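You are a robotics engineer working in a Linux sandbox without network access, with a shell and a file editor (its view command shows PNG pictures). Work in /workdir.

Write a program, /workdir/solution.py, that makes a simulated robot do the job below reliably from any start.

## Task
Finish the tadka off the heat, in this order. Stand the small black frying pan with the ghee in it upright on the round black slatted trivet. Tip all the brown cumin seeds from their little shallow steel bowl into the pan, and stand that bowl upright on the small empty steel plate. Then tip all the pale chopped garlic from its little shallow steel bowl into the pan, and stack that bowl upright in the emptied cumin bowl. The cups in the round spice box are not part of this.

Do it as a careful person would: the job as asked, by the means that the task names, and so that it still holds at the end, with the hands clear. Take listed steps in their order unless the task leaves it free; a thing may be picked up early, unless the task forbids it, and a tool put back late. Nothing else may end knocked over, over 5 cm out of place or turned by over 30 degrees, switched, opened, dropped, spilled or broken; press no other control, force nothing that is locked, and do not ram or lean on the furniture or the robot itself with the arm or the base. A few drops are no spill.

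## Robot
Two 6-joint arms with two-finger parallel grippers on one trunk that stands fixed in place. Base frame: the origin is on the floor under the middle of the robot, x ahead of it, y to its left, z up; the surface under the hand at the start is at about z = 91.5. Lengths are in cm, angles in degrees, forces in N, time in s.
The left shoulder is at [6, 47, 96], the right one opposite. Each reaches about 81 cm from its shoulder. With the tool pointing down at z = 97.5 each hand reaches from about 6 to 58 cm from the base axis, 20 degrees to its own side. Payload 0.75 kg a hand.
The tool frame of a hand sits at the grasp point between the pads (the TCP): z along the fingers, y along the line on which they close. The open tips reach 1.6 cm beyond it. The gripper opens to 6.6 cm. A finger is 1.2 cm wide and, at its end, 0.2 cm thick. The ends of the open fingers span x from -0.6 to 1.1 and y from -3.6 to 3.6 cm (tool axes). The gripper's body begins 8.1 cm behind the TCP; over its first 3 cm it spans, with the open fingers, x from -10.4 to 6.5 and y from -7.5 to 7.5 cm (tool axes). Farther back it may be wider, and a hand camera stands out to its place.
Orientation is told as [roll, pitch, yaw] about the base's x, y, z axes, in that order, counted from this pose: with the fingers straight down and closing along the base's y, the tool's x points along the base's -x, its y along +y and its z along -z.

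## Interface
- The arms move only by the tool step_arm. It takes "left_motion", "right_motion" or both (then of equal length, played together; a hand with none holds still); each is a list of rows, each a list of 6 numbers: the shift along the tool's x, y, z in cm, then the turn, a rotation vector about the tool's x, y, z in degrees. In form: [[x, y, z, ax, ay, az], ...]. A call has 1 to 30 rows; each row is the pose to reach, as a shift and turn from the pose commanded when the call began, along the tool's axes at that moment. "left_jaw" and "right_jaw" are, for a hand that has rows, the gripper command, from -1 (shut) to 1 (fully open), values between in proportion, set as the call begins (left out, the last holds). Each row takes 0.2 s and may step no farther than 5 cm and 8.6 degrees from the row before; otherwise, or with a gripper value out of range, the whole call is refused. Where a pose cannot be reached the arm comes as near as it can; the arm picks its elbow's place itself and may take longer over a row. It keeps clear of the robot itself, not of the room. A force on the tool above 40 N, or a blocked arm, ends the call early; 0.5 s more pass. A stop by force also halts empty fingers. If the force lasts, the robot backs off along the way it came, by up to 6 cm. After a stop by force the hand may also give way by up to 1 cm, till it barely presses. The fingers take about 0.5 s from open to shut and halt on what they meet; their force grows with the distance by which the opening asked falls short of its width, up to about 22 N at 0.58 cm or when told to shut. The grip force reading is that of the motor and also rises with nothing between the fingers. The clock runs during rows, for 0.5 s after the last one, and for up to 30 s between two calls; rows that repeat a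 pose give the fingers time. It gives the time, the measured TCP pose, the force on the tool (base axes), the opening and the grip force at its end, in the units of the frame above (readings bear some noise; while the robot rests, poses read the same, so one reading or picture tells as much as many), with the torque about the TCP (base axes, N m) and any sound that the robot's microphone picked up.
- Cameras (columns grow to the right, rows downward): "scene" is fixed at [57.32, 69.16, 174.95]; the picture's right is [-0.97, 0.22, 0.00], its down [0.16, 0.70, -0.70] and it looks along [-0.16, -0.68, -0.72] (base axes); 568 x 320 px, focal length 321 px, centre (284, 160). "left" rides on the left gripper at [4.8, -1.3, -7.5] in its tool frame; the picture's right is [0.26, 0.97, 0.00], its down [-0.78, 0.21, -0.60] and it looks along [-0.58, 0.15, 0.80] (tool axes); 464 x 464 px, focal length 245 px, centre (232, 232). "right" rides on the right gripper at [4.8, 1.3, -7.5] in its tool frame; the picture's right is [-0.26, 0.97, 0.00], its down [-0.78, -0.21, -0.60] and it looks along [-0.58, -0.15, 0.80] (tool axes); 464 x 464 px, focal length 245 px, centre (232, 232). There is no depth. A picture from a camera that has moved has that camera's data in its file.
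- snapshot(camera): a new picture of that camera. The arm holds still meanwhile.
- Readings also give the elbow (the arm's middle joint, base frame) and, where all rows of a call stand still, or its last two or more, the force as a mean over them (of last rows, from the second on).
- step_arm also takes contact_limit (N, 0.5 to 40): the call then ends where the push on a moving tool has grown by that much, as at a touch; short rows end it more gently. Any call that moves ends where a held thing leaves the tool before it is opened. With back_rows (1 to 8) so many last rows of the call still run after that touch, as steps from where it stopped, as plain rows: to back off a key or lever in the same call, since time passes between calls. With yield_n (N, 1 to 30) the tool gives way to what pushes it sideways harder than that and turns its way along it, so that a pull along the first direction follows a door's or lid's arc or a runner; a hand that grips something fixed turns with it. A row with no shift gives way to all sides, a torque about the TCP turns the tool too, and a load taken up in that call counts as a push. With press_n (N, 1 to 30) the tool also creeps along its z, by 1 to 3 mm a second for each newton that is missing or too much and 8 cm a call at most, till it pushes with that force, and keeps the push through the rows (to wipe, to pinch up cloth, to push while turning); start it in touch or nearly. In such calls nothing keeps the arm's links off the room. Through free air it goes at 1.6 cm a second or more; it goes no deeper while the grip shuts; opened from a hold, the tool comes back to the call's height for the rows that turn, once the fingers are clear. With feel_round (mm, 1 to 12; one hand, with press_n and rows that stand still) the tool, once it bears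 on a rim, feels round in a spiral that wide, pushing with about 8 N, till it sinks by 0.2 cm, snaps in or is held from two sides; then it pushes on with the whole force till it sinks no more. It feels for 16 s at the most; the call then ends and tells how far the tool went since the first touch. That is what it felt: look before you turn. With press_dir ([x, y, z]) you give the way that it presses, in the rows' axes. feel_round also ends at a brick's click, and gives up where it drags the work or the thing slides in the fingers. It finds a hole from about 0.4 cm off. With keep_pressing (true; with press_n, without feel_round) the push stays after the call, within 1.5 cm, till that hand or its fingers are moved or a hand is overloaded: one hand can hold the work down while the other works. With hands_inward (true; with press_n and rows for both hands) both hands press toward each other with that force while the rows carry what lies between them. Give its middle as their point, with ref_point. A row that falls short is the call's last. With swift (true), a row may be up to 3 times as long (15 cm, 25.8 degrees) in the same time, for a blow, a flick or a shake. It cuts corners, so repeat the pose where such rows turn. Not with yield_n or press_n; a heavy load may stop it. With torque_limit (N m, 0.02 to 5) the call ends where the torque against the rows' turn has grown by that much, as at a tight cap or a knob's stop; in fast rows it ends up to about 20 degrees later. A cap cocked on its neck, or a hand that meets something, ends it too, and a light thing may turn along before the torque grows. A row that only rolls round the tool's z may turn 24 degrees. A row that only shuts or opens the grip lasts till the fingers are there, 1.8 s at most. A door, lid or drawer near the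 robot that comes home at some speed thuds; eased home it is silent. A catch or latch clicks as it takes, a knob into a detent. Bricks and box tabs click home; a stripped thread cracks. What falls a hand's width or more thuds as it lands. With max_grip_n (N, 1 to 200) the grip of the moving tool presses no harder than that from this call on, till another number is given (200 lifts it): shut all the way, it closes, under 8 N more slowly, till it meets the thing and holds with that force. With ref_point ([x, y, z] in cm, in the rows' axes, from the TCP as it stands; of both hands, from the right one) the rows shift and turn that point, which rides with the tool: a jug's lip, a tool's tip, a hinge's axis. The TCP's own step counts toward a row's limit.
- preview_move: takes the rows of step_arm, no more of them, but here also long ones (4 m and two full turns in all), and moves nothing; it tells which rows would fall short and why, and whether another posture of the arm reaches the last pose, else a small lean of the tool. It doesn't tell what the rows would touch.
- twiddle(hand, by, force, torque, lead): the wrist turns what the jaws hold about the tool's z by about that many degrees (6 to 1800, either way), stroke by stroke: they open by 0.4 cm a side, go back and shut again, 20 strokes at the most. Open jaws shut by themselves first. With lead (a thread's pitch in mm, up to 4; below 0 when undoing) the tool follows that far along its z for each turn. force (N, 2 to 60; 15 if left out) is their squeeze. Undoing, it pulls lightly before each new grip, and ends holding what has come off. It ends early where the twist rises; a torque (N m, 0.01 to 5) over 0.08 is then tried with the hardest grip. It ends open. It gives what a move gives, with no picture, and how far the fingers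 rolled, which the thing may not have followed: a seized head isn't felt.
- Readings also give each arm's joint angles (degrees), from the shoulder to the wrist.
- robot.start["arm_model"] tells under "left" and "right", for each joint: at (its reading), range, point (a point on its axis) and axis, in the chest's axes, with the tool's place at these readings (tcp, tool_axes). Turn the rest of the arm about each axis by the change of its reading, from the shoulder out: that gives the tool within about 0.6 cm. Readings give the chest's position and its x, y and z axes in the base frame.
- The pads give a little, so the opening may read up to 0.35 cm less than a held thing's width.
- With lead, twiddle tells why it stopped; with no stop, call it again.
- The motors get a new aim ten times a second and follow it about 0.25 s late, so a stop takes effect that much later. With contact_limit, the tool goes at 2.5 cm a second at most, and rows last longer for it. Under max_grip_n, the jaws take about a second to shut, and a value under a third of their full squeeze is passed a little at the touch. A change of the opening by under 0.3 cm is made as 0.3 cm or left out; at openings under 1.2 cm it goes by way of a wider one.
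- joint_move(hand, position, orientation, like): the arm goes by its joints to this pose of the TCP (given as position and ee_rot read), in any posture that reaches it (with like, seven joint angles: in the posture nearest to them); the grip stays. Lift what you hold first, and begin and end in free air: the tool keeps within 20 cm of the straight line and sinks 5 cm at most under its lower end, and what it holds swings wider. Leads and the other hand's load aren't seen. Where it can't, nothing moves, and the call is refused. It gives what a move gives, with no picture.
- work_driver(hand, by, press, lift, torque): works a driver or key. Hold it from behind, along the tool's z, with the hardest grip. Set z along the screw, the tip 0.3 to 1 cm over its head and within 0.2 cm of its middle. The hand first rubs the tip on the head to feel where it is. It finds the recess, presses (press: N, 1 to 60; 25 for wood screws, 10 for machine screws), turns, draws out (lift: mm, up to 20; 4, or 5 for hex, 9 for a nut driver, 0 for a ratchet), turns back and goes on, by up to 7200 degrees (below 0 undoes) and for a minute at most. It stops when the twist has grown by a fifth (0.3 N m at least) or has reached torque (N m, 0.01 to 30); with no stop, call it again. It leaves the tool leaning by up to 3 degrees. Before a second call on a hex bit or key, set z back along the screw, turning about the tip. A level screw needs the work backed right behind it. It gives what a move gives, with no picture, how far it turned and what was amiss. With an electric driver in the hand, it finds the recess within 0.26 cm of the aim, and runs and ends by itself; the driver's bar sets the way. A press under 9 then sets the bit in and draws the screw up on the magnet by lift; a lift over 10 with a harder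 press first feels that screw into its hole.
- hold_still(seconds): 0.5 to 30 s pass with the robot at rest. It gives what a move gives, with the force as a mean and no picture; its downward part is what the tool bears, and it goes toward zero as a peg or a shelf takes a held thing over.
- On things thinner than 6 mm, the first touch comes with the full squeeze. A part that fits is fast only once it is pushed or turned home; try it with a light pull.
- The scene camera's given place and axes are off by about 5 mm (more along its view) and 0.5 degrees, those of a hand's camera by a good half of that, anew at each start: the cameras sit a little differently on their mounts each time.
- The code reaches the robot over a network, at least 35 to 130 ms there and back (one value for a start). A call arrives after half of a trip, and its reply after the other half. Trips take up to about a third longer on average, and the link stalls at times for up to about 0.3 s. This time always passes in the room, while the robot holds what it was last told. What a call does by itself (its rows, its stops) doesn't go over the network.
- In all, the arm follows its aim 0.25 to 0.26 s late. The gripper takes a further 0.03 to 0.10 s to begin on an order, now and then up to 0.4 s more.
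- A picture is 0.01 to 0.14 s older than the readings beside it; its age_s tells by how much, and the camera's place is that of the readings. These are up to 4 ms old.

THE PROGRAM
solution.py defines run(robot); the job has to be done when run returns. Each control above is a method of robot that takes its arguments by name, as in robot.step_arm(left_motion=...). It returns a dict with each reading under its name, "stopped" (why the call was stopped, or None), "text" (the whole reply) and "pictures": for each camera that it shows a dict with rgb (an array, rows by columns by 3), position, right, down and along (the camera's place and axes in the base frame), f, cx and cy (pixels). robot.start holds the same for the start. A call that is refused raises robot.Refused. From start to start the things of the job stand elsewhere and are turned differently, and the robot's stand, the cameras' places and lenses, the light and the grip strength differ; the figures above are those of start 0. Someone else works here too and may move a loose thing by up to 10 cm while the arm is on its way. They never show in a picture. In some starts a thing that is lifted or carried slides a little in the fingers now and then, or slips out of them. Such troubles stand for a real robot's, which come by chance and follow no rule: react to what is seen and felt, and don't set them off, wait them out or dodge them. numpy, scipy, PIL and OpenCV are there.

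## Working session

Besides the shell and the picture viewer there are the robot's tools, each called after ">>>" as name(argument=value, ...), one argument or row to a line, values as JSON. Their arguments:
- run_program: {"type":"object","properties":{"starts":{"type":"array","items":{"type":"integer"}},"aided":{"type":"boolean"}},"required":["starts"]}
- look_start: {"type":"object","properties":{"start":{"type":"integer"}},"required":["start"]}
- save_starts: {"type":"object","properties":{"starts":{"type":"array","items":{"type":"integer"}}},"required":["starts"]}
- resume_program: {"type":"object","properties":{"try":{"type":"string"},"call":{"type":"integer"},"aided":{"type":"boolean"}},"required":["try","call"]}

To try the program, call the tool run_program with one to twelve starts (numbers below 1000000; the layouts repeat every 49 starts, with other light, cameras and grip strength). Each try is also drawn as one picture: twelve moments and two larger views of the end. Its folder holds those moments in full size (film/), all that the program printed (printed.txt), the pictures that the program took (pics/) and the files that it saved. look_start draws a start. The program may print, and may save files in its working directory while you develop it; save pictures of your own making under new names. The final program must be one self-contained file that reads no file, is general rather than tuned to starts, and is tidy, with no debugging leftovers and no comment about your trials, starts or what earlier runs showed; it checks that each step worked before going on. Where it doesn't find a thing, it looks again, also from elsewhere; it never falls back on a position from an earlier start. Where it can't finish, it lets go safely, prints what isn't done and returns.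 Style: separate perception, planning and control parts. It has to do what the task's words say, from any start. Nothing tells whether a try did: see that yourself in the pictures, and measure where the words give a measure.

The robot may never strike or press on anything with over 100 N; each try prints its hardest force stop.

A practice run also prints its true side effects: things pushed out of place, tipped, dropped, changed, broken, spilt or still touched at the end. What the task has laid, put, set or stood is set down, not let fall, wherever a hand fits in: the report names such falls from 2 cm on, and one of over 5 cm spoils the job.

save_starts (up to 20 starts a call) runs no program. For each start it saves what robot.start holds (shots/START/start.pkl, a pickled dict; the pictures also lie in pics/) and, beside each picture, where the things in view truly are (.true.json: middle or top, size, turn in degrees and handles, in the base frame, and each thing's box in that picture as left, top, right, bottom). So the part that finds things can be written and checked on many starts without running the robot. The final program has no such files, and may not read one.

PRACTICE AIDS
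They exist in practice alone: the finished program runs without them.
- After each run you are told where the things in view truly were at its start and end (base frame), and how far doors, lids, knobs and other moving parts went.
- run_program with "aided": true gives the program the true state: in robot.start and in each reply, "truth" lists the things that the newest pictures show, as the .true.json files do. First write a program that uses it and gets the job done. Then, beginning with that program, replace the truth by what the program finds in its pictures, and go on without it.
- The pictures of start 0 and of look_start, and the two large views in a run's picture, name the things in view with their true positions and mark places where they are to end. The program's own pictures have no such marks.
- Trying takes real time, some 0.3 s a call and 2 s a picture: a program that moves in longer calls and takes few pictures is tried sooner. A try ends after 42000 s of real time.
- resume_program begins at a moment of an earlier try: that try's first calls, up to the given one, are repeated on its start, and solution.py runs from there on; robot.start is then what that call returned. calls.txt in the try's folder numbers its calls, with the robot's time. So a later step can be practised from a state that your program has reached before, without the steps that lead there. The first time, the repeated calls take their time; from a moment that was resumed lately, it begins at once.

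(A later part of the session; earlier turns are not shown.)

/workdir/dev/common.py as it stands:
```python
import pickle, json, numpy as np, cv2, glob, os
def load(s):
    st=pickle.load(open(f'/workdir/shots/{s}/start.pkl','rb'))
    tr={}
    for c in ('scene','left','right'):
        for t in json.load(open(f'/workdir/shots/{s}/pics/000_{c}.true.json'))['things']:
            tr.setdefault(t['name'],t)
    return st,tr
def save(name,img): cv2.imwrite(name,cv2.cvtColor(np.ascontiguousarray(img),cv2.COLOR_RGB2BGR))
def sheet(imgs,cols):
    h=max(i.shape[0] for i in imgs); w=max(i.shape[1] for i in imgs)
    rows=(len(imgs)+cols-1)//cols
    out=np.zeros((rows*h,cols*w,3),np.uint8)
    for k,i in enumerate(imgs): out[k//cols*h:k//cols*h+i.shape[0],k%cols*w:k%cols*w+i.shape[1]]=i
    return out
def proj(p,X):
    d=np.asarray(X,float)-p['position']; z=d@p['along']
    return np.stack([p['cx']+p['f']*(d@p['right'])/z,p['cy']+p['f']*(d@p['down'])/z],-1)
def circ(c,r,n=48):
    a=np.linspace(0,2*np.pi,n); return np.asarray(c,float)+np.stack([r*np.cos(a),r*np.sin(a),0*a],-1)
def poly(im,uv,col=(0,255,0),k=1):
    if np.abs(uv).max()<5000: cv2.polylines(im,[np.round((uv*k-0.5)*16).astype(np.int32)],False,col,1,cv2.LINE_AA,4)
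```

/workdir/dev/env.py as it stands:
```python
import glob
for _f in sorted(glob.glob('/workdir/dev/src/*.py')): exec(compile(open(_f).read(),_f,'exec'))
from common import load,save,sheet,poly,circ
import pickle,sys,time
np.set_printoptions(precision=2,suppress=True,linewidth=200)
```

```bash
cd /workdir; sed -n 1,75p runs/021_start24/dev.txt | cut -c1-200; ls runs/021_start24 runs/021_start24/film; cat dev/show.py
```

```text
 0 move_pan
  0 inspect left trivet  (17.0,12.0,7.0)
   sight #3 trivet [44.2  9.4 92.1]@0 moved 1.2 vis 85 true [43.6  8.4 93.3] yaw -100.0 tilt 0
   sight #4 trivet [43.8  9.1 93.1]@0 moved 0.5 vis 81 true [43.6  8.4 93.3] yaw -100.0 tilt 0
   sight #5 trivet [43.5  8.8 93.4]@0 moved 0.4 vis 81 true [43.6  8.4 93.3] yaw -100.0 tilt 0
   hand_error [-2.5  1.8 -3.9] disagree 0.04
   = [43.2  8.4 93.3]@0 skew [-2.5  1.8 -3.9] h -1.09 bias [ 1.15 -0.07]
  13 inspect left pan  (14.0,9.5,5.0)
   none #6 pan [73.4  17.38 96.4 ] [12.  12.   2.5]
   !! the pan is not where it was
  !! the pan is not where it was
 19 recover
 25 move_pan
  25 inspect left trivet  (17.0,12.0,7.0)
   sight #8 trivet [43.1  8.2 93.5]@0 moved 0.2 vis 88 true [43.6  8.4 93.3] yaw -100.0 tilt 0
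   sight #9 trivet [43.   8.2 93.2]@0 moved 0.1 vis 81 true [43.6  8.4 93.3] yaw -100.0 tilt 0
   sight #10 trivet [42.9  8.1 93.4]@0 moved 0.1 vis 81 true [43.6  8.4 93.3] yaw -100.0 tilt 0
   hand_error [-1.4  0.2 -0.1] disagree 0.03
   = [42.7  8.  93.3]@0 skew [-3.9  2.  -4. ] h -0.86 bias [ 1.15 -0.07]
  37 inspect left pan  (14.0,9.5,5.0)
   sight #11 pan [70.6 18.  97. ]@92 moved 2.8 vis 52 true [72.9  17.69 96.4 ] yaw 96.0 tilt 0
   . l [ 70.9  27.1 105.4] err [ 0.17  0.07 -1.48] slack 0.3  None
   sight #12 pan [71.5 17.  95. ]@95 moved 1.3 vis 100 true [72.9  17.69 96.4 ] yaw 96.0 tilt 0
   sight #13 pan [72.4 16.5 95.9]@92 moved 1.0 vis 67 true [72.9  17.69 96.4 ] yaw 96.0 tilt 0
   hand_error [16.5  1.1  0.5] disagree 0.33
   sight #14 pan [71.4 17.2 97.2]@92 moved 1.2 vis 88 true [72.9  17.69 96.4 ] yaw 96.0 tilt 0
   sight #15 pan [71.5 17.  96.2]@95 moved 0.2 vis 98 true [72.9  17.69 96.4 ] yaw 96.0 tilt 0
   sight #16 pan [72.  16.8 96.4]@91 moved 0.6 vis 56 true [72.9  17.69 96.4 ] yaw 96.0 tilt 0
   hand_error [5.1 1.9 0.6] disagree 0.07
   = [72.5 16.6 96.4]@91 skew [ 1.3  3.7 -3.6] h -1.24 bias [1.5  0.25]
  56 swing left 143.45833333333334
   . l [72.9 25.7 96. ] err [ 0.24 -0.03  3.03] slack 2.0  None
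   . l [72.9 25.7 96. ] err [ 0.2  -0.08  3.  ] slack 2.7  None
   >> stopped in row 5 (left hand): the force on the tool passed its limit at 40 N (the readings are from after the stop); the commanded pose is now the measured one []
   . l [72.9 25.7 96. ] err [ 0.33 -0.1   2.88] slack 2.6  None
   >> stopped in row 2 (left hand): the force on the tool passed its limit at 40 N (the readings are from after the stop); the commanded pose is now the measured one []
   >> stopped in row 4 (left hand): the force on the tool passed its limit at 40 N (the readings are from after the stop); the commanded pose is now the measured one []
   >> stopped in row 6 (left hand): the force on the tool passed its limit at 40 N (the readings are from after the stop); the commanded pose is now the measured one []
   >> stopped in row 5 (left hand): the force on the tool passed its limit at 40 N (the readings are from after the stop); the commanded pose is now the measured one []
   !! the left arm was stopped: stopped in row 5 (left hand): the force on the tool passed its limit at 40 N (the readings are from after the stop); the commanded pose is now the measured one
  !! the left arm was stopped: stopped in row 5 (left hand): the force on the tool passed its limit at 40 N (the readings are from after the stop); the commanded pose is now the measured one
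 74 recover
 76 move_pan
  76 inspect left trivet  (17.0,12.0,7.0)
   . l [ 72.8  25.6 101.5] err [-0.28  0.1  -1.4 ] slack 2.4  None
   sight #17 trivet [44.6  8.2 93.8]@0 moved 1.9 vis 85 true [43.6  8.4 93.3] yaw -100.0 tilt 0
   sight #18 trivet [44.3  8.1 93.2]@0 moved 0.3 vis 79 true [43.6  8.4 93.3] yaw -100.0 tilt 0
   sight #19 trivet [43.9  8.1 93.3]@0 moved 0.4 vis 79 true [43.6  8.4 93.3] yaw -100.0 tilt 0
   hand_error [-4.7 -1.2  0.3] disagree 0.03
   = [43.2  8.1 93.3]@0 skew [-3.4  2.7 -3.2] h -0.86 bias [1.5  0.25]
  86 inspect left pan  (14.0,9.5,5.0)
   none #20 pan [72.51 16.6  96.4 ] [12.  12.   2.5]
   !! the pan is not where it was
  !! the pan is not where it was
 91 recover
 97 move_pan
  97 inspect left trivet  (17.0,12.0,7.0)
   sight #22 trivet [43.1  7.9 93.4]@0 moved 0.2 vis 88 true [43.6  8.4 93.3] yaw -100.0 tilt 0
   sight #23 trivet [43.   7.9 93.3]@0 moved 0.1 vis 81 true [43.6  8.4 93.3] yaw -100.0 tilt 0
   sight #24 trivet [42.9  7.9 93.3]@0 moved 0.1 vis 79 true [43.6  8.4 93.3] yaw -100.0 tilt 0
   hand_error [-1.5 -0.2 -0.3] disagree 0.03
   = [42.6  7.8 93.3]@0 skew [-4.9  2.4 -3.4] h -0.79 bias [1.5  0.25]
  109 inspect left pan  (14.0,9.5,5.0)
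   sight #25 pan [75.1 17.6 96.4]@134 moved 0.7 vis 83 true [75.7 18.6 96.4] yaw 135.0 tilt 0
   sight #26 pan [75.1 17.8 96.6]@133 moved 0.1 vis 69 true [75.7 18.6 96.4] yaw 135.0 tilt 0
   sight #27 pan [75.4 17.8 96.4]@134 moved 0.2 vis 58 true [75.7 18.6 96.4] yaw 135.0 tilt 0
   hand_error [1.3 0.3 1.8] disagree 0.09
   = [75.4 17.8 96.4]@134 skew [-3.6  2.8 -1.7] h -0.56 bias [1.67 0.23]
  >> stopped in row 1 (left hand): the force on the tool passed its limit at 40 N (the readings are from after the stop); the commanded pose is now the measured one []
  . l [69.7 23.8 95.2] err [-0.06  0.    0.53] slack -0.0  None
  . l [69.7 23.8 95.2] err [ 0.11  0.03 -0.  ] slack -0.0  None
  shut gap 1.8
  . l [69.7 23.8 99.2] err [-0.48  0.12 -0.6 ] slack -1.2  None
  . l [69.7 23.8 99.2] err [-0.51  0.04 -0.39] slack -1.2  None
  . l [69.7 23.8 99.2] err [-0.36  0.13 -0.34] slack -1.2  None
runs/021_start24:
calls.txt
dev.txt
film
film.png
log.pkl
pics
printed.txt
solution.py

runs/021_start24/film:
00_0s.png
01_25s.png
02_54s.png
03_77s.png
04_97s.png
05_129s.png
06_172s.png
07_216s.png
08_268s.png
09_332s.png
10_422s.png
11_508s.png
# show.py RUN 'list of view numbers' cols scale [plain] -> a.png
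from env import *
K={k.name:k for k in(PAN,TRIVET,PLATE,CUMIN,GARLIC,EMPTY_BOWL)}
def draw(L,n,plain=False):
    e=L[n]; v=View(e['picture'],e['correction']); im=np.ascontiguousarray(e['picture']['rgb']).copy()
    if not plain:
        for name,p,a in e['fits']:
            if p is None: continue
            o=K[name].outline
            if name=='pan': o=np.concatenate([o,HANDLE])
            for q in v.project(apply(p,o.mean(1))):
                if np.abs(q).max()<3000: cv2.circle(im,tuple(np.round(q).astype(int)),1,(0,255,0),-1)
    cv2.putText(im,'#%d %.0fs'%(n,e['t']),(4,20),0,.7,(255,0,0),2)
    return im
if __name__=='__main__':
    L=pickle.load(open(glob.glob('/workdir/runs/%s*/log.pkl'%sys.argv[1])[0],'rb'))
    s=float(sys.argv[4]); ims=[cv2.resize(draw(L,n,len(sys.argv)>5),None,fx=s,fy=s,interpolation=cv2.INTER_AREA if s<1 else cv2.INTER_CUBIC) for n in eval(sys.argv[2]) if n<len(L)]
    save('a.png',sheet(ims,int(sys.argv[3])))
```

```bash
cd /workdir; for s in 29 27 13; do echo "=== $s"; cat runs/021_start$s/printed.txt | cut -c1-150 | head -20; grep -n -E ">>|!!|none|^ *\. |swing|clear_handle|move_pan|take |tip |put " runs/021_start$s/dev.txt | cut -c1-130; done
```

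```text
=== 29
Setback: the left arm was stopped: stopped in row 6 (left hand): the force on the tool passed its limit at 40 N (the readings are from after the stop)
1: 0 move_pan
14:  23 swing left 137.16666666666666
15:   . l [73.2 26.6 96. ] err [ 0.21 -0.18  2.93] slack 1.5  None
16:   . l [73.2 26.6 96. ] err [ 0.11 -0.24  2.89] slack 2.2  None
17:   >> stopped in row 4 (left hand): the force on the tool passed its limit at 40 N (the readings are from after the stop); the 
18:   . l [73.2 26.6 96. ] err [ 0.19 -0.24  2.8 ] slack 2.1  None
19:   >> stopped in row 3 (left hand): the force on the tool passed its limit at 40 N (the readings are from after the stop); the 
20:   >> stopped in row 4 (left hand): the force on the tool passed its limit at 40 N (the readings are from after the stop); the 
21:   >> stopped in row 5 (left hand): the force on the tool passed its limit at 40 N (the readings are from after the stop); the 
22:   >> stopped in row 6 (left hand): the force on the tool passed its limit at 40 N (the readings are from after the stop); the 
23:   !! the left arm was stopped: stopped in row 6 (left hand): the force on the tool passed its limit at 40 N (the readings are 
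24:  !! the left arm was stopped: stopped in row 6 (left hand): the force on the tool passed its limit at 40 N (the readings are f
26: 39 move_pan
39:  61 swing left 136.95833333333334
40:   . l [71.9 27.  95.9] err [ 0.27 -0.05  2.66] slack 3.2  None
41:   . l [71.9 27.  95.9] err [ 0.19 -0.12  2.59] slack 4.0  None
42:   >> stopped in row 4 (left hand): the force on the tool passed its limit at 40 N (the readings are from after the stop); the 
43:   . l [71.9 27.  95.9] err [ 0.11 -0.15  2.48] slack 4.0  None
44:   >> stopped in row 2 (left hand): the force on the tool passed its limit at 40 N (the readings are from after the stop); the 
62: 126 tip cumin bowl
63:  135 take (right,1) cumin bowl
65:    . r [ 50.8 -35.8 107.8] err [-0.03 -0.07 -0.71] slack -0.9  None
79: 178 put cumin bowl
93: 202 tip garlic bowl
94:  . r [ 24.9 -14.9 121.1] err [0.27 0.02 0.04] slack -0.9  None
95:  208 take (left,-1) garlic bowl
111: 259 put garlic bowl
119:  277 take (right,1) garlic bowl
121:    . l [ 30.   47.  116.5] err [-0.46  0.17  1.43] slack 3.3  None
122:    . r [ 33.  -11.9 107.8] err [-0.12  0.05 -0.1 ] slack -0.8  None
175: . r [ 24.9 -14.9 121.2] err [ 0.21  0.27 -0.05] slack -0.9  None
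=== 27
1: 0 move_pan
14:  23 swing left 119.0
23:  >> stopped in row 3 (left hand): the force on the tool passed its limit at 40 N (the readings are from after the stop); the c
33: 83 tip cumin bowl
34:  92 take (right,1) cumin bowl
49: 139 put cumin bowl
63: 163 tip garlic bowl
64:  171 take (left,-1) garlic bowl
81: 225 put garlic bowl
94:   . l [ 34.1 -13.7 101.9] err [ 0.02 -0.07  2.06] slack 0.5  None
97:  >> stopped in row 3 (left hand): the force on the tool passed its limit at 40 N (the readings are from after the stop); the c
98:  >> stopped in row 3 (left hand): the force on the tool passed its limit at 40 N (the readings are from after the stop); the c
=== 13
1: 0 move_pan
14:  23 swing left 116.12499999999997
32: 89 tip cumin bowl
33:  98 take (right,1) cumin bowl
46:  >> stopped in row 3 (right hand): the force on the tool passed its limit at 40 N (the readings are from after the stop); the 
49: 144 put cumin bowl
63: 169 tip garlic bowl
64:  176 take (left,-1) garlic bowl
79: 219 put garlic bowl
87:  236 take (right,1) garlic bowl
```

```bash
cd /workdir/dev; python show.py 021_start24 '[6,11,12,13,14,15,16,20]' 4 0.8; sed -n 1,60p ../runs/021_start29/dev.txt | cut -c1-140
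```

```text
 0 move_pan
  0 inspect left trivet  (17.0,12.0,7.0)
   sight #3 trivet [42.6  3.6 92.6]@0 moved 1.5 vis 83 true [42.3  2.7 93.3] yaw -90.0 tilt 0
   sight #4 trivet [42.4  3.5 93.3]@0 moved 0.3 vis 81 true [42.3  2.7 93.3] yaw -90.0 tilt 0
   sight #5 trivet [42.2  3.3 93.4]@0 moved 0.2 vis 79 true [42.3  2.7 93.3] yaw -90.0 tilt 0
   hand_error [-1.2  1.3 -2. ] disagree 0.02
   = [42.1  3.1 93.3]@0 skew [-1.2  1.3 -2. ] h -0.54 bias [-0.25 -0.54]
  13 inspect left pan  (14.0,9.5,5.0)
   sight #6 pan [72.1 17.7 95.7]@90 moved 1.3 vis 98 true [72.78 17.68 96.4 ] yaw 95.0 tilt 0
   sight #7 pan [72.3 17.7 96.6]@89 moved 0.2 vis 81 true [72.78 17.68 96.4 ] yaw 95.0 tilt 0
   sight #8 pan [72.4 17.6 96.5]@89 moved 0.2 vis 56 true [72.78 17.68 96.4 ] yaw 95.0 tilt 0
   hand_error [1.7 1.1 0.5] disagree 0.03
   = [72.5 17.5 96.4]@89 skew [ 0.5  2.4 -1.5] h -0.79 bias [-0.27  0.08]
  23 swing left 137.16666666666666
   . l [73.2 26.6 96. ] err [ 0.21 -0.18  2.93] slack 1.5  None
   . l [73.2 26.6 96. ] err [ 0.11 -0.24  2.89] slack 2.2  None
   >> stopped in row 4 (left hand): the force on the tool passed its limit at 40 N (the readings are from after the stop); the commanded pos
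   . l [73.2 26.6 96. ] err [ 0.19 -0.24  2.8 ] slack 2.1  None
   >> stopped in row 3 (left hand): the force on the tool passed its limit at 40 N (the readings are from after the stop); the commanded pos
   >> stopped in row 4 (left hand): the force on the tool passed its limit at 40 N (the readings are from after the stop); the commanded pos
   >> stopped in row 5 (left hand): the force on the tool passed its limit at 40 N (the readings are from after the stop); the commanded pos
   >> stopped in row 6 (left hand): the force on the tool passed its limit at 40 N (the readings are from after the stop); the commanded pos
   !! the left arm was stopped: stopped in row 6 (left hand): the force on the tool passed its limit at 40 N (the readings are from after th
  !! the left arm was stopped: stopped in row 6 (left hand): the force on the tool passed its limit at 40 N (the readings are from after the
 39 recover
 39 move_pan
  39 inspect left trivet  (17.0,12.0,7.0)
   sight #9 trivet [42.6  2.8 93.7]@0 moved 0.6 vis 85 true [42.3  2.7 93.3] yaw -90.0 tilt 0
   sight #10 trivet [42.6  2.8 93.3]@0 moved 0.1 vis 81 true [42.3  2.7 93.3] yaw -90.0 tilt 0
   sight #11 trivet [42.4  2.8 93.3]@0 moved 0.1 vis 77 true [42.3  2.7 93.3] yaw -90.0 tilt 0
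   hand_error [-1.  -0.5 -0.4] disagree 0.02
   = [42.2  2.9 93.3]@0 skew [-0.5  1.9 -1.9] h -0.39 bias [-0.27  0.08]
  50 inspect left pan  (14.0,9.5,5.0)
   sight #12 pan [72.9 17.9 95.7]@94 moved 0.6 vis 90 true [73.33 18.01 96.4 ] yaw 106.0 tilt 0
   sight #13 pan [72.9 17.9 96.5]@101 moved 0.0 vis 81 true [73.33 18.01 96.4 ] yaw 106.0 tilt 0
   sight #14 pan [72.9 17.9 96.6]@101 moved 0.1 vis 60 true [73.33 18.01 96.4 ] yaw 106.0 tilt 0
   hand_error [ 0.5 -0.8 -0.7] disagree 0.01
   = [73.1 17.9 96.4]@101 skew [ 0.   1.1 -2.5] h -0.76 bias [-0.27  0.08]
  61 swing left 136.95833333333334
   . l [71.9 27.  95.9] err [ 0.27 -0.05  2.66] slack 3.2  None
   . l [71.9 27.  95.9] err [ 0.19 -0.12  2.59] slack 4.0  None
   >> stopped in row 4 (left hand): the force on the tool passed its limit at 40 N (the readings are from after the stop); the commanded pos
   . l [71.9 27.  95.9] err [ 0.11 -0.15  2.48] slack 4.0  None
   >> stopped in row 2 (left hand): the force on the tool passed its limit at 40 N (the readings are from after the stop); the commanded pos
  82 inspect left pan  (14.0,9.5,5.0)
   sight #15 pan [74.5 18.4 96.2]@145 moved 1.5 vis 100 true [74.41 18.38 96.4 ] yaw 146.0 tilt 0
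   sight #16 pan [74.4 18.4 97.4]@145 moved 0.1 vis 81 true [74.41 18.38 96.4 ] yaw 146.0 tilt 0
   sight #17 pan [74.4 18.4 97.4]@145 moved 0.0 vis 62 true [74.41 18.38 96.4 ] yaw 146.0 tilt 0
   hand_error [-0.3 -0.7  0.4] disagree 0.04
   = [74.3 18.4 97.3]@145 skew [-0.2  0.4 -2.1] h -1.69 bias [-0.27  0.08]
  shut gap 1.81
  match 1.66  grip #18 [-0.15  0.12 -1.18] [-0.3 -9.7 -0. ] gap 1.81 at [ 74.5   18.29 100.09] tilt 10 true [ 74.51  18.38 100.1 ] yaw 146.0
  110 aim_at trivet [[2.0, 2.0, 1.3], [12.0, 12.0, 1.3]]
   match 1.68   grip #19 [-0.07  0.17 -1.23] [ -0.3 -10.3  -0. ] gap 1.81 at [ 42.01   2.99 100.77] tilt 0 true [42.23  3.1  99.6 ] yaw 121.
   = [42.   2.9 93.3]@0 True
  110 set_down [42.   2.9 96.6]@119
   lowered to [ 0.11 -0.05 -0.1 ]
   release true [42.43  3.   96.4 ] yaw 121.0 tilt 2
   ends p [42.53  2.9  96.5 ] yaw 121.0 tilt 0 c [ 54.9 -35.4  93.7] yaw -24.0 tilt 0 g [39.8 28.8 93.7] yaw -70.0 tilt 0
  sight #20 pan [42.5  3.5 96.2]@120 moved 0.7 vis 90 true [42.53  2.9  96.5 ] yaw 121.0 tilt 0
```

View /workdir/dev/a.png

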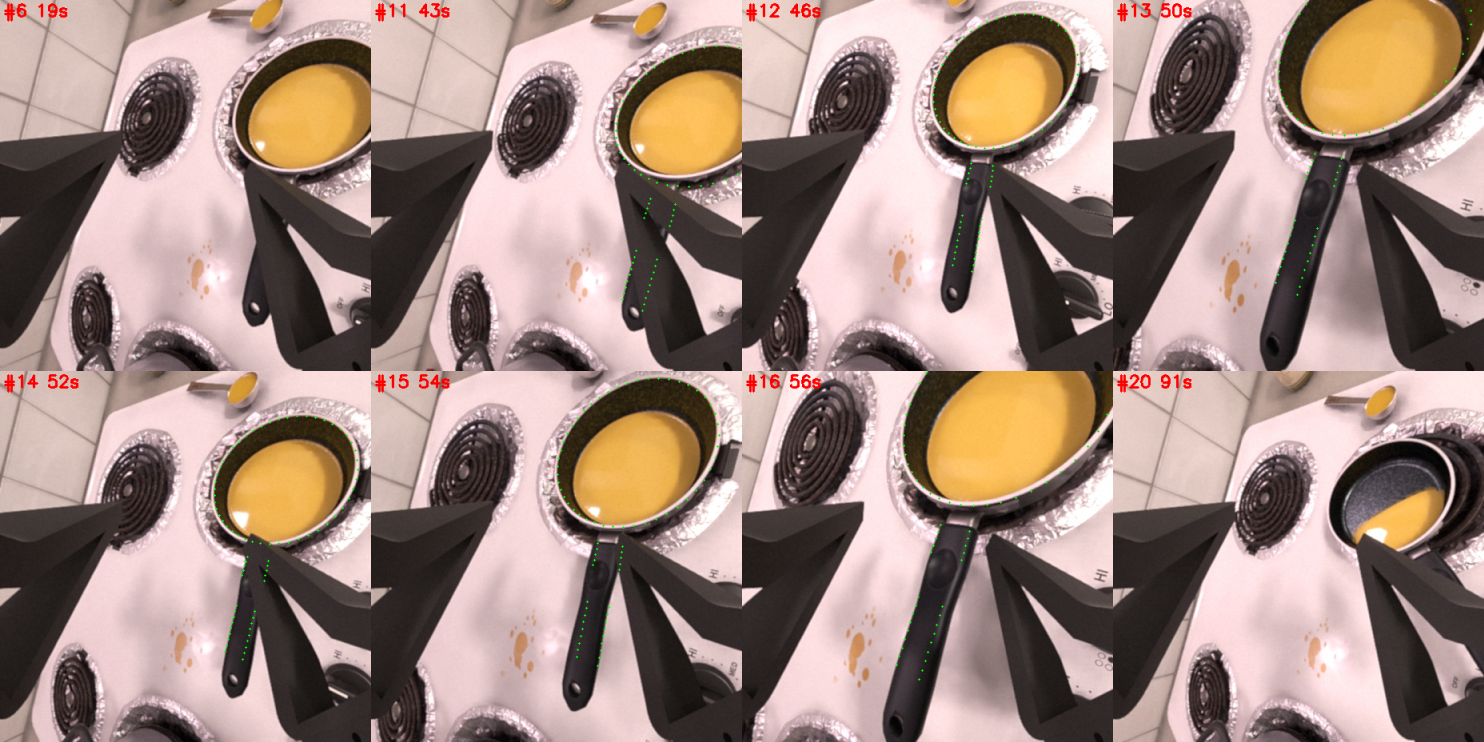

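View /workdir/runs/021_start24/film.png

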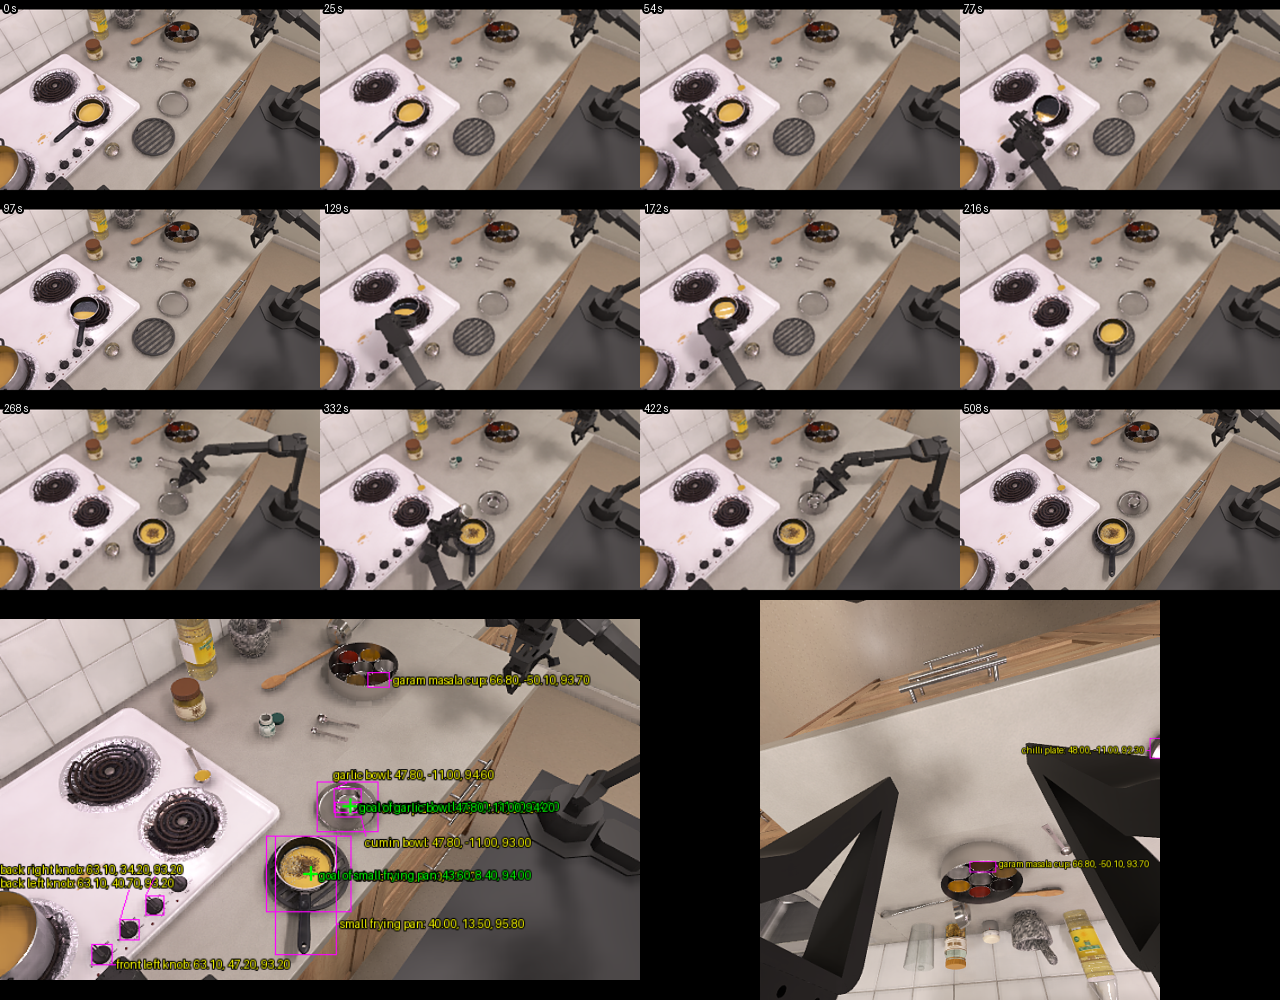

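```bash
cd /workdir
for s in 3 5 8 13 14 20 24 27 29 33 36 39; do echo "== $s"; awk '/put garlic/{f=1} f' runs/021_start$s/dev.txt | awk '/aim_at plate/{g=1} g' | grep -E "grip #|set_down|lowered|release|ends|lean #" | sed -e 's/p \[[^]]*\] yaw [-0-9.]* tilt [0-9]* //' -e 's/match [0-9.]* *//' -e 's/match \[[^]]*\]//' -e 's/yaw [-0-9.]* //g' -e 's/  */ /g' | cut -c1-130; done
```

```text
== 3
 grip #41 [ 0.31 0.21 -0.97] [-0. -0. -0.] gap 0.26 at [ 29.26 -31.13 98.72] tilt 1 true [ 29.7 -31.1 98.4] tilt 5
 280 set_down [ 30. -31. 95.8]@71 cumin bowl
 lowered to [-0.09 -0.09 -0.18]
 release true [ 30.4 -31.1 95.7] tilt 10
 ends c [ 30.4 -31.1 94.1] tilt 0 g [ 30.4 -31.1 95.8] tilt 10
 lean #44 11 to 155 off [0.03 0.24 1.63] [1.37, 0.74, 1.02] true [ 30.4 -31.1 95.8] tilt 10
== 5
 grip #42 [ 0.11 0.25 -0.72] [ 0. 0. -0.] gap 0.31 at [ 29.3 -25.51 98.51] tilt 0 true [ 29.7 -25.7 98. ] tilt 4
 281 set_down [ 30. -24.7 95.8]@80 cumin bowl
 lowered to [-0.05 -0.07 -0.16]
 release true [ 30.4 -25. 95.8] tilt 9
 ends c [ 30.3 -25. 94.1] tilt 0 g [ 30.4 -25. 95.8] tilt 9
 lean #45 8 to 177 off [-0. 0.06 1.64] [1.43, 0.96, 1.17] true [ 30.4 -25. 95.8] tilt 9
== 8
 grip #41 [ 0.56 0.04 -0.87] [-0. 0. 0.] gap 0.3 at [ 39.04 -21.49 98.18] tilt 0 true [ 39.2 -21.7 98.3] tilt 2
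 279 set_down [ 39.4 -21.6 95.8]@75 cumin bowl
 lowered to [-0.03 -0.21 -0.17]
 release true [ 39.7 -22.1 95.8] tilt 10
 ends c [ 39.6 -22.1 94.1] tilt 0 g [ 39.6 -22.1 95.9] tilt 10
 lean #44 9 to 162 off [-0.06 -0.17 1.69] [1.32, 0.98, 1.14] true [ 39.6 -22.1 95.9] tilt 10
== 13
 grip #41 [ 0.42 0.06 -0.66] [-0. 0. 0.] gap 0.26 at [ 44.13 -16.62 98.66] tilt 0 true [ 44. -16.7 99. ] tilt 8
 282 set_down [ 44.7 -16.7 95.8]@76 cumin bowl
 lowered to [-0.03 0.09 -0.09]
 release true [ 44.6 -16.6 96. ] tilt 8
 ends c [ 44.9 -16.6 94.1] tilt 0 g [ 44.8 -16.5 95.8] tilt 16
 lean #44 16 to -44 off [0.27 0.01 1.71] [1.34, 0.92, 0.95] true [ 44.8 -16.5 95.8] tilt 16
 lowered to [-0.26 -0.18 0.03]
 lean #50 12 to -48 off [0.1 0.13 1.73] [1.25, 0.86, 1.45] true [ 44.8 -16.5 95.8] tilt 10
 lowered to [-0.07 -0.08 -0.06]
 lean #56 9 to -41 off [-0.07 -0.01 1.69] [1.16, 1.0, 1.39] true [ 44.8 -16.4 95.8] tilt 6
== 14
 grip #35 [ 0.04 -0.46 -0.87] [0. 0. 0.] gap 0.48 at [ 30.04 -11.05 98.04] tilt 0 true [ 30.5 -10.1 98.3] tilt 6
 215 set_down [ 30.2 -11.4 95.8]@-53 cumin bowl
 lowered to [ 0.12 0.08 -0.17]
 release true [ 30.8 -10.3 96.4] tilt 6
 ends c [ 30.8 -10.6 94.1] tilt 0 g [ 30.8 -10.4 95.8] tilt 18
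 lean #38 21 to -84 off [-0.11 -0.13 1.58] [1.28, 1.06, 0.75] true [ 30.8 -10.4 95.8] tilt 18
 lowered to [-0.13 0.27 -0.24]
 lean #44 21 to -82 off [ 0.36 -0.01 1.58] [1.26, 1.11, 0.9] true [ 30.8 -10.4 95.8] tilt 18
 lowered to [-0.18 0.17 -0.11]
 lean #50 18 to -79 off [ 0.14 -0.14 1.64] [1.38, 1.03, 0.85] true [ 30.8 -10.5 95.8] tilt 17
== 20
 grip #38 [-0.08 -0.02 -0.19] [ 0. -0. 0.] gap 0.35 at [42.3 0.35 98.35] tilt 0 true [42.1 -0.6 98.3] tilt 2
 254 set_down [42.4 0.2 95.8]@-22 cumin bowl
 lowered to [0.06 0.18 0.01]
 release true [42.3 -0.6 95.8] tilt 5
 ends c [42.2 -0.5 94.1] tilt 0 g [42.2 -0.5 95.7] tilt 8
 lean #41 6 to -151 off [0.04 0.19 1.59] [1.15, 0.94, 1.1] true [42.2 -0.5 95.7] tilt 8
== 24
 grip #64 [ 0.45 0.09 -0.68] [-0. 0. -0.] gap 0.4 at [ 47.72 -10.97 98.21] tilt 0 true [ 47.6 -10.8 98.6] tilt 3
 409 set_down [ 47.8 -11.1 95.8]@78 cumin bowl
 lowered to [-0.09 -0.05 -0.13]
 release true [ 47.6 -11.1 95.9] tilt 3
 ends c [ 47.8 -11. 94.1] tilt 0 g [ 47.8 -11. 95.8] tilt 10
 lean #67 15 to 16 off [0.24 0. 1.76] [1.08, 0.74, 1.01] true [ 47.8 -11. 95.8] tilt 10
 lowered to [-0.09 0.14 -0.15]
 lean #73 12 to 27 off [-0.02 0.25 1.62] [1.04, 1.01, 0.72] true [ 47.8 -11. 95.7] tilt 10
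 lowered to [-0.22 -0.2 -0.13]
 lean #79 11 to 23 off [ 0.05 -0.01 1.63] [1.09, 1.04, 0.69] true [ 47.8 -11. 95.7] tilt 10
== 27
 grip #35 [ 0.18 -0.2 -0.81] [-0. 0. 0.] gap 0.3 at [ 37.5 -13.97 98.53] tilt 0 true [ 37.5 -14.4 98.8] tilt 2
 235 set_down [ 37.3 -14. 95.8]@-78 cumin bowl
 lowered to [-0.29 0.15 0.05]
 release true [ 37. -14.2 95.9] tilt 2
 ends c [ 37.2 -14.2 94.1] tilt 0 g [ 37.1 -14.2 95.8] tilt 6
 lean #38 10 to 6 off [-0.14 0.29 1.78] [1.14, 1.05, 0.76] true [ 37.1 -14.2 95.8] tilt 6
== 29
 grip #47 [ 0.2 0.09 -0.56] [ 0. -0. -0.] gap 0.27 at [ 43.43 -19.32 98.27] tilt 0 true [ 43.6 -19.4 98.4] tilt 2
 326 set_down [ 43.4 -19.2 95.8]@74 cumin bowl
 lowered to [-0.07 0.08 -0.03]
 release true [ 43.5 -19.2 95.9] tilt 3
 ends c [ 43.7 -19.4 94.1] tilt 0 g [ 43.7 -19.4 95.8] tilt 9
 lean #50 12 to -113 off [ 0.08 -0.04 1.58] [1.35, 0.75, 1.22] true [ 43.7 -19.4 95.8] tilt 9
 lowered to [-0.12 -0.09 -0.09]
 lean #56 12 to -99 off [ 0.01 -0.03 1.53] [1.33, 0.96, 1.11] true [ 43.7 -19.3 95.7] tilt 9
 lowered to [ 0. -0.02 -0.11]
 lean #62 10 to -104 off [ 0. -0.07 1.58] [1.37, 0.79, 1.26] true [ 43.7 -19.3 95.7] tilt 9
== 33
 grip #53 [ 0.27 0.09 -1.12] [-0. 0. -0.] gap 0.3 at [ 49.66 -10.78 98.25] tilt 0 true [ 49.6 -10.8 98.5] tilt 2
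 355 set_down [ 49.2 -11. 95.8]@77 cumin bowl
 lowered to [-0.21 -0.12 -0.11]
 release true [ 48.9 -11.1 95.9] tilt 2
 ends c [ 49.2 -10.8 94.1] tilt 0 g [ 49.2 -10.9 95.8] tilt 15
 lean #56 18 to 43 off [0.12 0.08 1.7 ] [1.37, 0.98, 1.24] true [ 49.2 -10.9 95.8] tilt 15
 lowered to [-0.12 -0.1 -0.07]
 lean #62 18 to 40 off [0.08 0.17 1.65] [1.26, 1.03, 0.99] true [ 49.2 -10.9 95.8] tilt 15
 lowered to [-0.16 0.01 -0.08]
 lean #68 18 to 37 off [0.11 0.07 1.65] [1.26, 1.02, 1.03] true [ 49.2 -10.9 95.8] tilt 15
== 36
 grip #41 [ 0.55 -0.07 -1. ] [-0. -0. 0.] gap 0.26 at [ 38.49 -18.16 98.14] tilt 0 true [ 38. -17.7 97.7] tilt 2
 273 set_down [ 37.5 -18.2 95.8]@80 cumin bowl
 lowered to [-0.05 -0.14 -0.2 ]
 release true [ 36.9 -17.9 95.9] tilt 2
 ends c [ 37. -17.7 94.1] tilt 0 g [ 37. -17.8 95.7] tilt 9
 lean #44 11 to 59 off [ 0.06 -0.04 1.58] [1.25, 0.65, 1.0] true [ 37. -17.8 95.7] tilt 9
== 39
 grip #38 [ 0.32 0.04 -0.56] [ 0. -0. -0.] gap 0.32 at [40.9 -1.82 98.46] tilt 0 true [40.5 -2. 98.5] tilt 3
 254 set_down [41. -1.9 95.8]@-122 cumin bowl
 lowered to [-0.01 -0.08 -0.06]
 release true [40.4 -2.3 95.9] tilt 7
 ends c [40.6 -2.2 94.1] tilt 0 g [40.6 -2.3 95.8] tilt 8
 lean #41 10 to 79 off [0.03 0.03 1.68] [1.23, 1.28, 0.91] true [40.6 -2.3 95.8] tilt 8
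```

```bash
cd /workdir/dev; cat mock.py; cat one.py; cat env.py
```

```text
# mock.py FROM TO [seed-of-troubles] [v]: dry run of the whole program on a kinematic stand-in (no real vision, no physics)
import glob,sys,io,contextlib,traceback
for _f in sorted(glob.glob('/workdir/dev/src/*.py')): exec(compile(open(_f).read(),_f,'exec'))
from common import load
np.set_printoptions(precision=1,suppress=True,linewidth=200)
TN={'small frying pan':PAN,'trivet':TRIVET,'chilli plate':PLATE,'cumin bowl':CUMIN,'garlic bowl':GARLIC}
RV=View; real_search=search
class View(RV):
    def __init__(s,p,c=np.eye(4)):
        s.scene=p['rgb'].shape[1]>500
        if s.scene and 'v' not in W.cache: W.cache['v']=RV(p)
        s.rgb=W.cache['v'].rgb if s.scene else np.zeros((464,464,3),np.float32)
        s.axes=np.array([p['right'],p['down'],p['along']])@c[:3,:3].T; s.position=apply(c,p['position']); s.c=c
        s.focal,s.centre=p['f'],np.array([p['cx'],p['cy']])-.5; s.hidden=np.zeros(s.rgb.shape[:2],np.uint8)
def mount_error(*a): return np.eye(4)
def find(view,kind,expected,spreads,avoid=(),counter=None,handle=False):
    ks=[k for k in (CUMIN,GARLIC) if k in W.empty and k is not W.held] if kind is EMPTY_BOWL else [kind] if kind not in W.empty else []
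    for sp in spreads:
        for k in sorted(ks,key=lambda k:apart(origin(W.T[k]),origin(expected))):
            p=view.c@W.T[k]; d=np.abs(origin(p)-origin(expected))
            vis=view.shows(view.project(apply(p,circle(k.radius)))).mean()
            if (d<np.array(sp)+[.8,.8,.8]).all() and all(apart(origin(p),a)>4 for a in avoid):
                if vis>(.7 if counter is not None else .17 if k is TRIVET else .28):
                    if vis<.33 and k is not TRIVET: W.note('vis %s %.2f'%(k.name,vis))
                    return stand(origin(p)+W.rng.normal(0,[.03,.03,.1])+(W.bias if view.scene else 0),yaw_of(p if handle else expected))
                if counter is None: W.note('hidden %s %.2f'%(k.name,vis))
def find_in_grip(view,kind,tool,expected):
    p=view.c@W.T[W.held] if W.held else None
    return None if p is None else p if kind is PAN else shift(origin(p)-origin(expected))@expected
def find_stacked(views,lower):
    for v in views:
        f=v.shows(v.project(apply(W.T[GARLIC],circle(3.06)))).mean()
        if f<.6: W.note('stack view %.2f'%f)
    W.looks+=1
    return shift(origin(W.T[GARLIC]))@turn(direction(W.rng.uniform(0,360)),20. if W.looks==1 and W.trouble else 3.) if apart(origin(W.T[GARLIC]),origin(W.T[CUMIN]))<1 else None
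def holds_food(v,b): return W.held not in W.empty
class World:
    class Refused(Exception): pass
    def __init__(s,n,trouble):
        s.start,tr=load(n); s.rng=np.random.default_rng(n+1000*trouble); s.trouble=trouble; s.cache={}; s.T={}; s.looks=0
        for nm,k in TN.items():
            if nm not in tr: raise KeyError(nm)
            t=tr[nm]; s.T[k]=stand(at_height(np.array(t['centre'])-(6.65*direction(t['yaw']) if k is PAN else 0),k.top),t['yaw'])
        s.hob=origin(s.T[PAN]).copy(); s.bias=np.r_[s.rng.normal(0,.5,2),0]; s.held=None; s.empty=set(); s.t=0; s.notes=[]; s.shots=0; s.A={}
        for side in('left','right'):
            kin=Kinematics(s.start['arm_model'][side],np.array(s.start['chest position']))
            r=shift(s.start[side+'_position'])@turn(Rotation.from_euler('xyz',s.start[side+'_ee_rot'],degrees=True).as_rotvec(degrees=True))@FINGERS_DOWN
            s.A[side]=dict(kin=kin,cmd=r,pose=r,q=kin.inverse(r),gap=6.59,first=r)
        s.movable=[THINGS[i] for i in s.rng.choice([1,2,3,4],2,replace=False)] if trouble else []
        s.slip=s.rng.integers(1,14) if trouble and s.rng.random()<.6 else -1
    def note(s,x):
        if x.split()[:2] not in [n.split()[1:3] for n in s.notes[-3:]]: s.notes.append('%.0f %s'%(s.t,x))
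    def floor(s,k,p):
        f=COUNTER+(1.6 if k is PAN and apart(p,s.hob)<6 else 0)
        for o,h in((TRIVET,1.8),(PLATE,.4),(CUMIN,1.7),(PAN,0.)):
            if o is not k and apart(p,origin(s.T[o]))<o.radius: f=max(f,origin(s.T[o])[2]-o.height+h)
        return f+k.height
    def snapshot(s,camera):
        p=dict(s.start['pictures'][camera]); s.shots+=1
        if camera!='scene':
            d=s.A[camera]['pose']@inv(s.A[camera]['first']); p['position']=apply(d,p['position'])
            for a in('right','down','along'): p[a]=d[:3,:3]@p[a]
        return dict(pictures={camera:p})
    def step_arm(s,**k):
        side='left' if 'left_motion' in k else 'right'; A=s.A[side]; kin=A['kin']; rows=np.array(k[side+'_motion']); assert np.isfinite(rows).all() and 0<len(rows)<=30
        P=shift(rows[:,:3])@turn(rows[:,3:]); D=inv(np.concatenate([[np.eye(4)],P[:-1]]))@P
        assert norm(origin(D),axis=1).max()<5 and norm(rotation_vector(D),axis=1).max()<8.6
        if side+'_jaw' in k:
            g=(k[side+'_jaw']+1)/2*FULL_GAP; assert 0<=g<=FULL_GAP+1e-9
            if s.held and s.by==side and g>2:
                p=origin(s.T[s.held]); f=s.floor(s.held,p)
                d=p-s.hob; rm=min([d[0]+41-2.5,np.hypot(max(-14.5-d[0],0),max(-17.5-d[1],0))-3.06]+[apart(p,origin(s.T[u]))-u.radius-3.06 for u in THINGS if u is not s.held])
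                if f<93.8 and s.held is not PAN and rm<2 and apart(p,s.src)>1: s.notes.append('%.0f room %.1f'%(s.t,rm))
                if p[2]-f>.3: s.note('drop %s %.1f'%(s.held.name,p[2]-f))
                s.T[s.held]=stand(at_height(p,f),yaw_of(s.T[s.held])); s.held=None
            A['gap']=g; tip=apply(A['pose'],FINGERTIP)
            if g==0:
                for t in(GARLIC,CUMIN):
                    c=origin(s.T[t])
                    if not s.held and abs(apart(tip,c)-2.95)<1 and .4<c[2]-tip[2]<2: s.held,A['gap']=t,.3+max(c[2]-tip[2]-1,0)*.5
                l=apply(inv(s.T[PAN]),tip)
                if not s.held and 6.5<l[0]<14 and abs(l[1])<1.5 and l[2]<0: s.held,A['gap']=PAN,1.9
                if s.held: s.src=origin(s.T[s.held]).copy(); s.by,s.grip=side,inv(A['pose'])@s.T[s.held]
        for c in A['cmd']@P:
            s.t+=.2; qc=kin.inverse(c)
            if kin.span<norm(kin.stretch(c)): s.note('reach '+side)
            if (qc<kin.low).any() or (qc>kin.high).any(): s.note('limit %s %s'%(side,qc))
            if np.abs(qc-A['q']).max()>60: s.note('jump %s %s'%(side,qc-A['q']))
            A['q']=np.clip(A['q'],qc-JOINT_LAG,qc+JOINT_LAG); A['pose']=kin.forward(A['q']); mine=s.held and s.by==side
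            if mine:
                p=A['pose']@s.grip; up=max(s.floor(s.held,origin(p))-origin(p)[2],0) if lean_of(p)<15 else 0
                if up>2.8: s.note('bump %s %.1f'%(s.held.name,up))
                A['pose']=rise(up)@A['pose']; s.T[s.held]=A['pose']@s.grip
                if lean_of(p)>100:
                    if apart(origin(p),origin(s.T[PAN]))>4.5: s.note('SPILL')
                    s.empty.add(s.held)
            tip=apply(A['pose'],FINGERTIP); l=apply(inv(s.T[PAN]),tip)
            if not s.held and 2.5<A['gap']<4 and l[2]<0 and 7<norm(l[:2])<14 and abs(l[1])<3: s.T[PAN]=s.T[PAN]@turn(Z,heading(l)-np.clip(heading(l),-4,4))
            B=apply(A['pose'],HAND_BALLS[:,:3])
            for t in THINGS:
                o=origin(s.T[t]); gap=np.hypot(np.maximum(apart(B,o)-t.radius,0),np.maximum(B[:,2]-o[2],0))-HAND_BALLS[:,3]
                if t is not s.held and gap.min()<0: s.note('touch %s %.1f'%(t.name,gap.min()))
                if t in s.movable and apart(tip,o)<22 and s.rng.random()<.3:
                    s.movable.remove(t)
                    for _ in range(30):
                        q=o+s.rng.uniform(4,10)*direction(s.rng.uniform(0,360))
                        if t is not s.held and q[0]>origin(s.T[TRIVET])[0]-3 and all(apart(q,origin(s.T[u]))>t.radius+u.radius+1 for u in THINGS if u is not t) and apart(q,s.hob+np.clip(q[1]-s.hob[1],5,45)*Y)>15+t.radius and not any(0<apart(o,origin(s.T[u]))<3 for u in THINGS):
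                            s.T[t]=stand(q,yaw_of(s.T[t])); s.notes.append('%.0f (moved %s)'%(s.t,t.name)); break
        if s.held and s.held is not PAN and 1<origin(s.T[s.held])[2]-s.floor(s.held,origin(s.T[s.held]))<5 and apart(origin(s.T[s.held]),origin(s.T[PAN]))>10:
            s.slip-=1
            if s.slip==0:
                p=origin(s.T[s.held]); s.T[s.held]=stand(at_height(p,s.floor(s.held,p)),0); s.notes.append('%.0f (slip %s)'%(s.t,s.held.name)); s.held=None; s.A[s.by]['gap']=0
        A['cmd']=c; s.t+=.6; out=dict(stopped=None)
        for sd,a in s.A.items():
            out.update({sd+'_position':origin(a['pose']),sd+'_ee_rot':Rotation.from_matrix((a['pose']@inv(FINGERS_DOWN))[:3,:3]).as_euler('xyz',degrees=True),sd+'_finger_gap':a['gap']})
        return out
for n in eval(sys.argv[1]):
    try: W=World(n,int(sys.argv[2]))
    except KeyError as e: print(n,'no truth',e); continue
    o=io.StringIO()
    with contextlib.redirect_stdout(o):
        try: run(W)
        except Exception: print(traceback.format_exc()[-500:])
    ok=len(W.empty)==2 and all(apart(origin(W.T[k]),origin(W.T[u]))<1.5 for k,u in SUPPORT.items())
    txt=list(dict.fromkeys(o.getvalue().replace('Setback: ','').replace('the ','').split('\n'))); txt=[x for x in txt if not x.startswith('Not')]+[x for x in txt if x.startswith('Not')][:1]
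    print(n,'ok' if ok else 'FAIL','%.0fs'%W.t,'; '.join(W.notes)[:300],'|'.join(txt)[:400],flush=True)
from show import *
def LL(r): return pickle.load(open(glob.glob('/workdir/runs/%s/log.pkl'%r)[0],'rb'))
def prep(r,n,name):
    e=LL(r)[n]; v=View(e['picture'],e['correction']); v.hidden=e['hidden'].copy(); exp=None
    for m,p,a in e['fits']:
        if np.shape(a[1])==(4,4): v.hide_thing(K[m],p if p is not None else a[1])
        elif m==name and exp is None: exp=a[0] if np.shape(a[0])==(4,4) else shift(a[0])
    return e,v,exp
def pic(e,v,name,q):
    im=draw([dict(e,fits=[(name,q,0)])],0); im[v.hidden>0]=im[v.hidden>0]*np.array([1,.6,.6]); return im
import glob
for _f in sorted(glob.glob('/workdir/dev/src/*.py')): exec(compile(open(_f).read(),_f,'exec'))
from common import load,save,sheet,poly,circ
import pickle,sys,time
np.set_printoptions(precision=2,suppress=True,linewidth=200)
```

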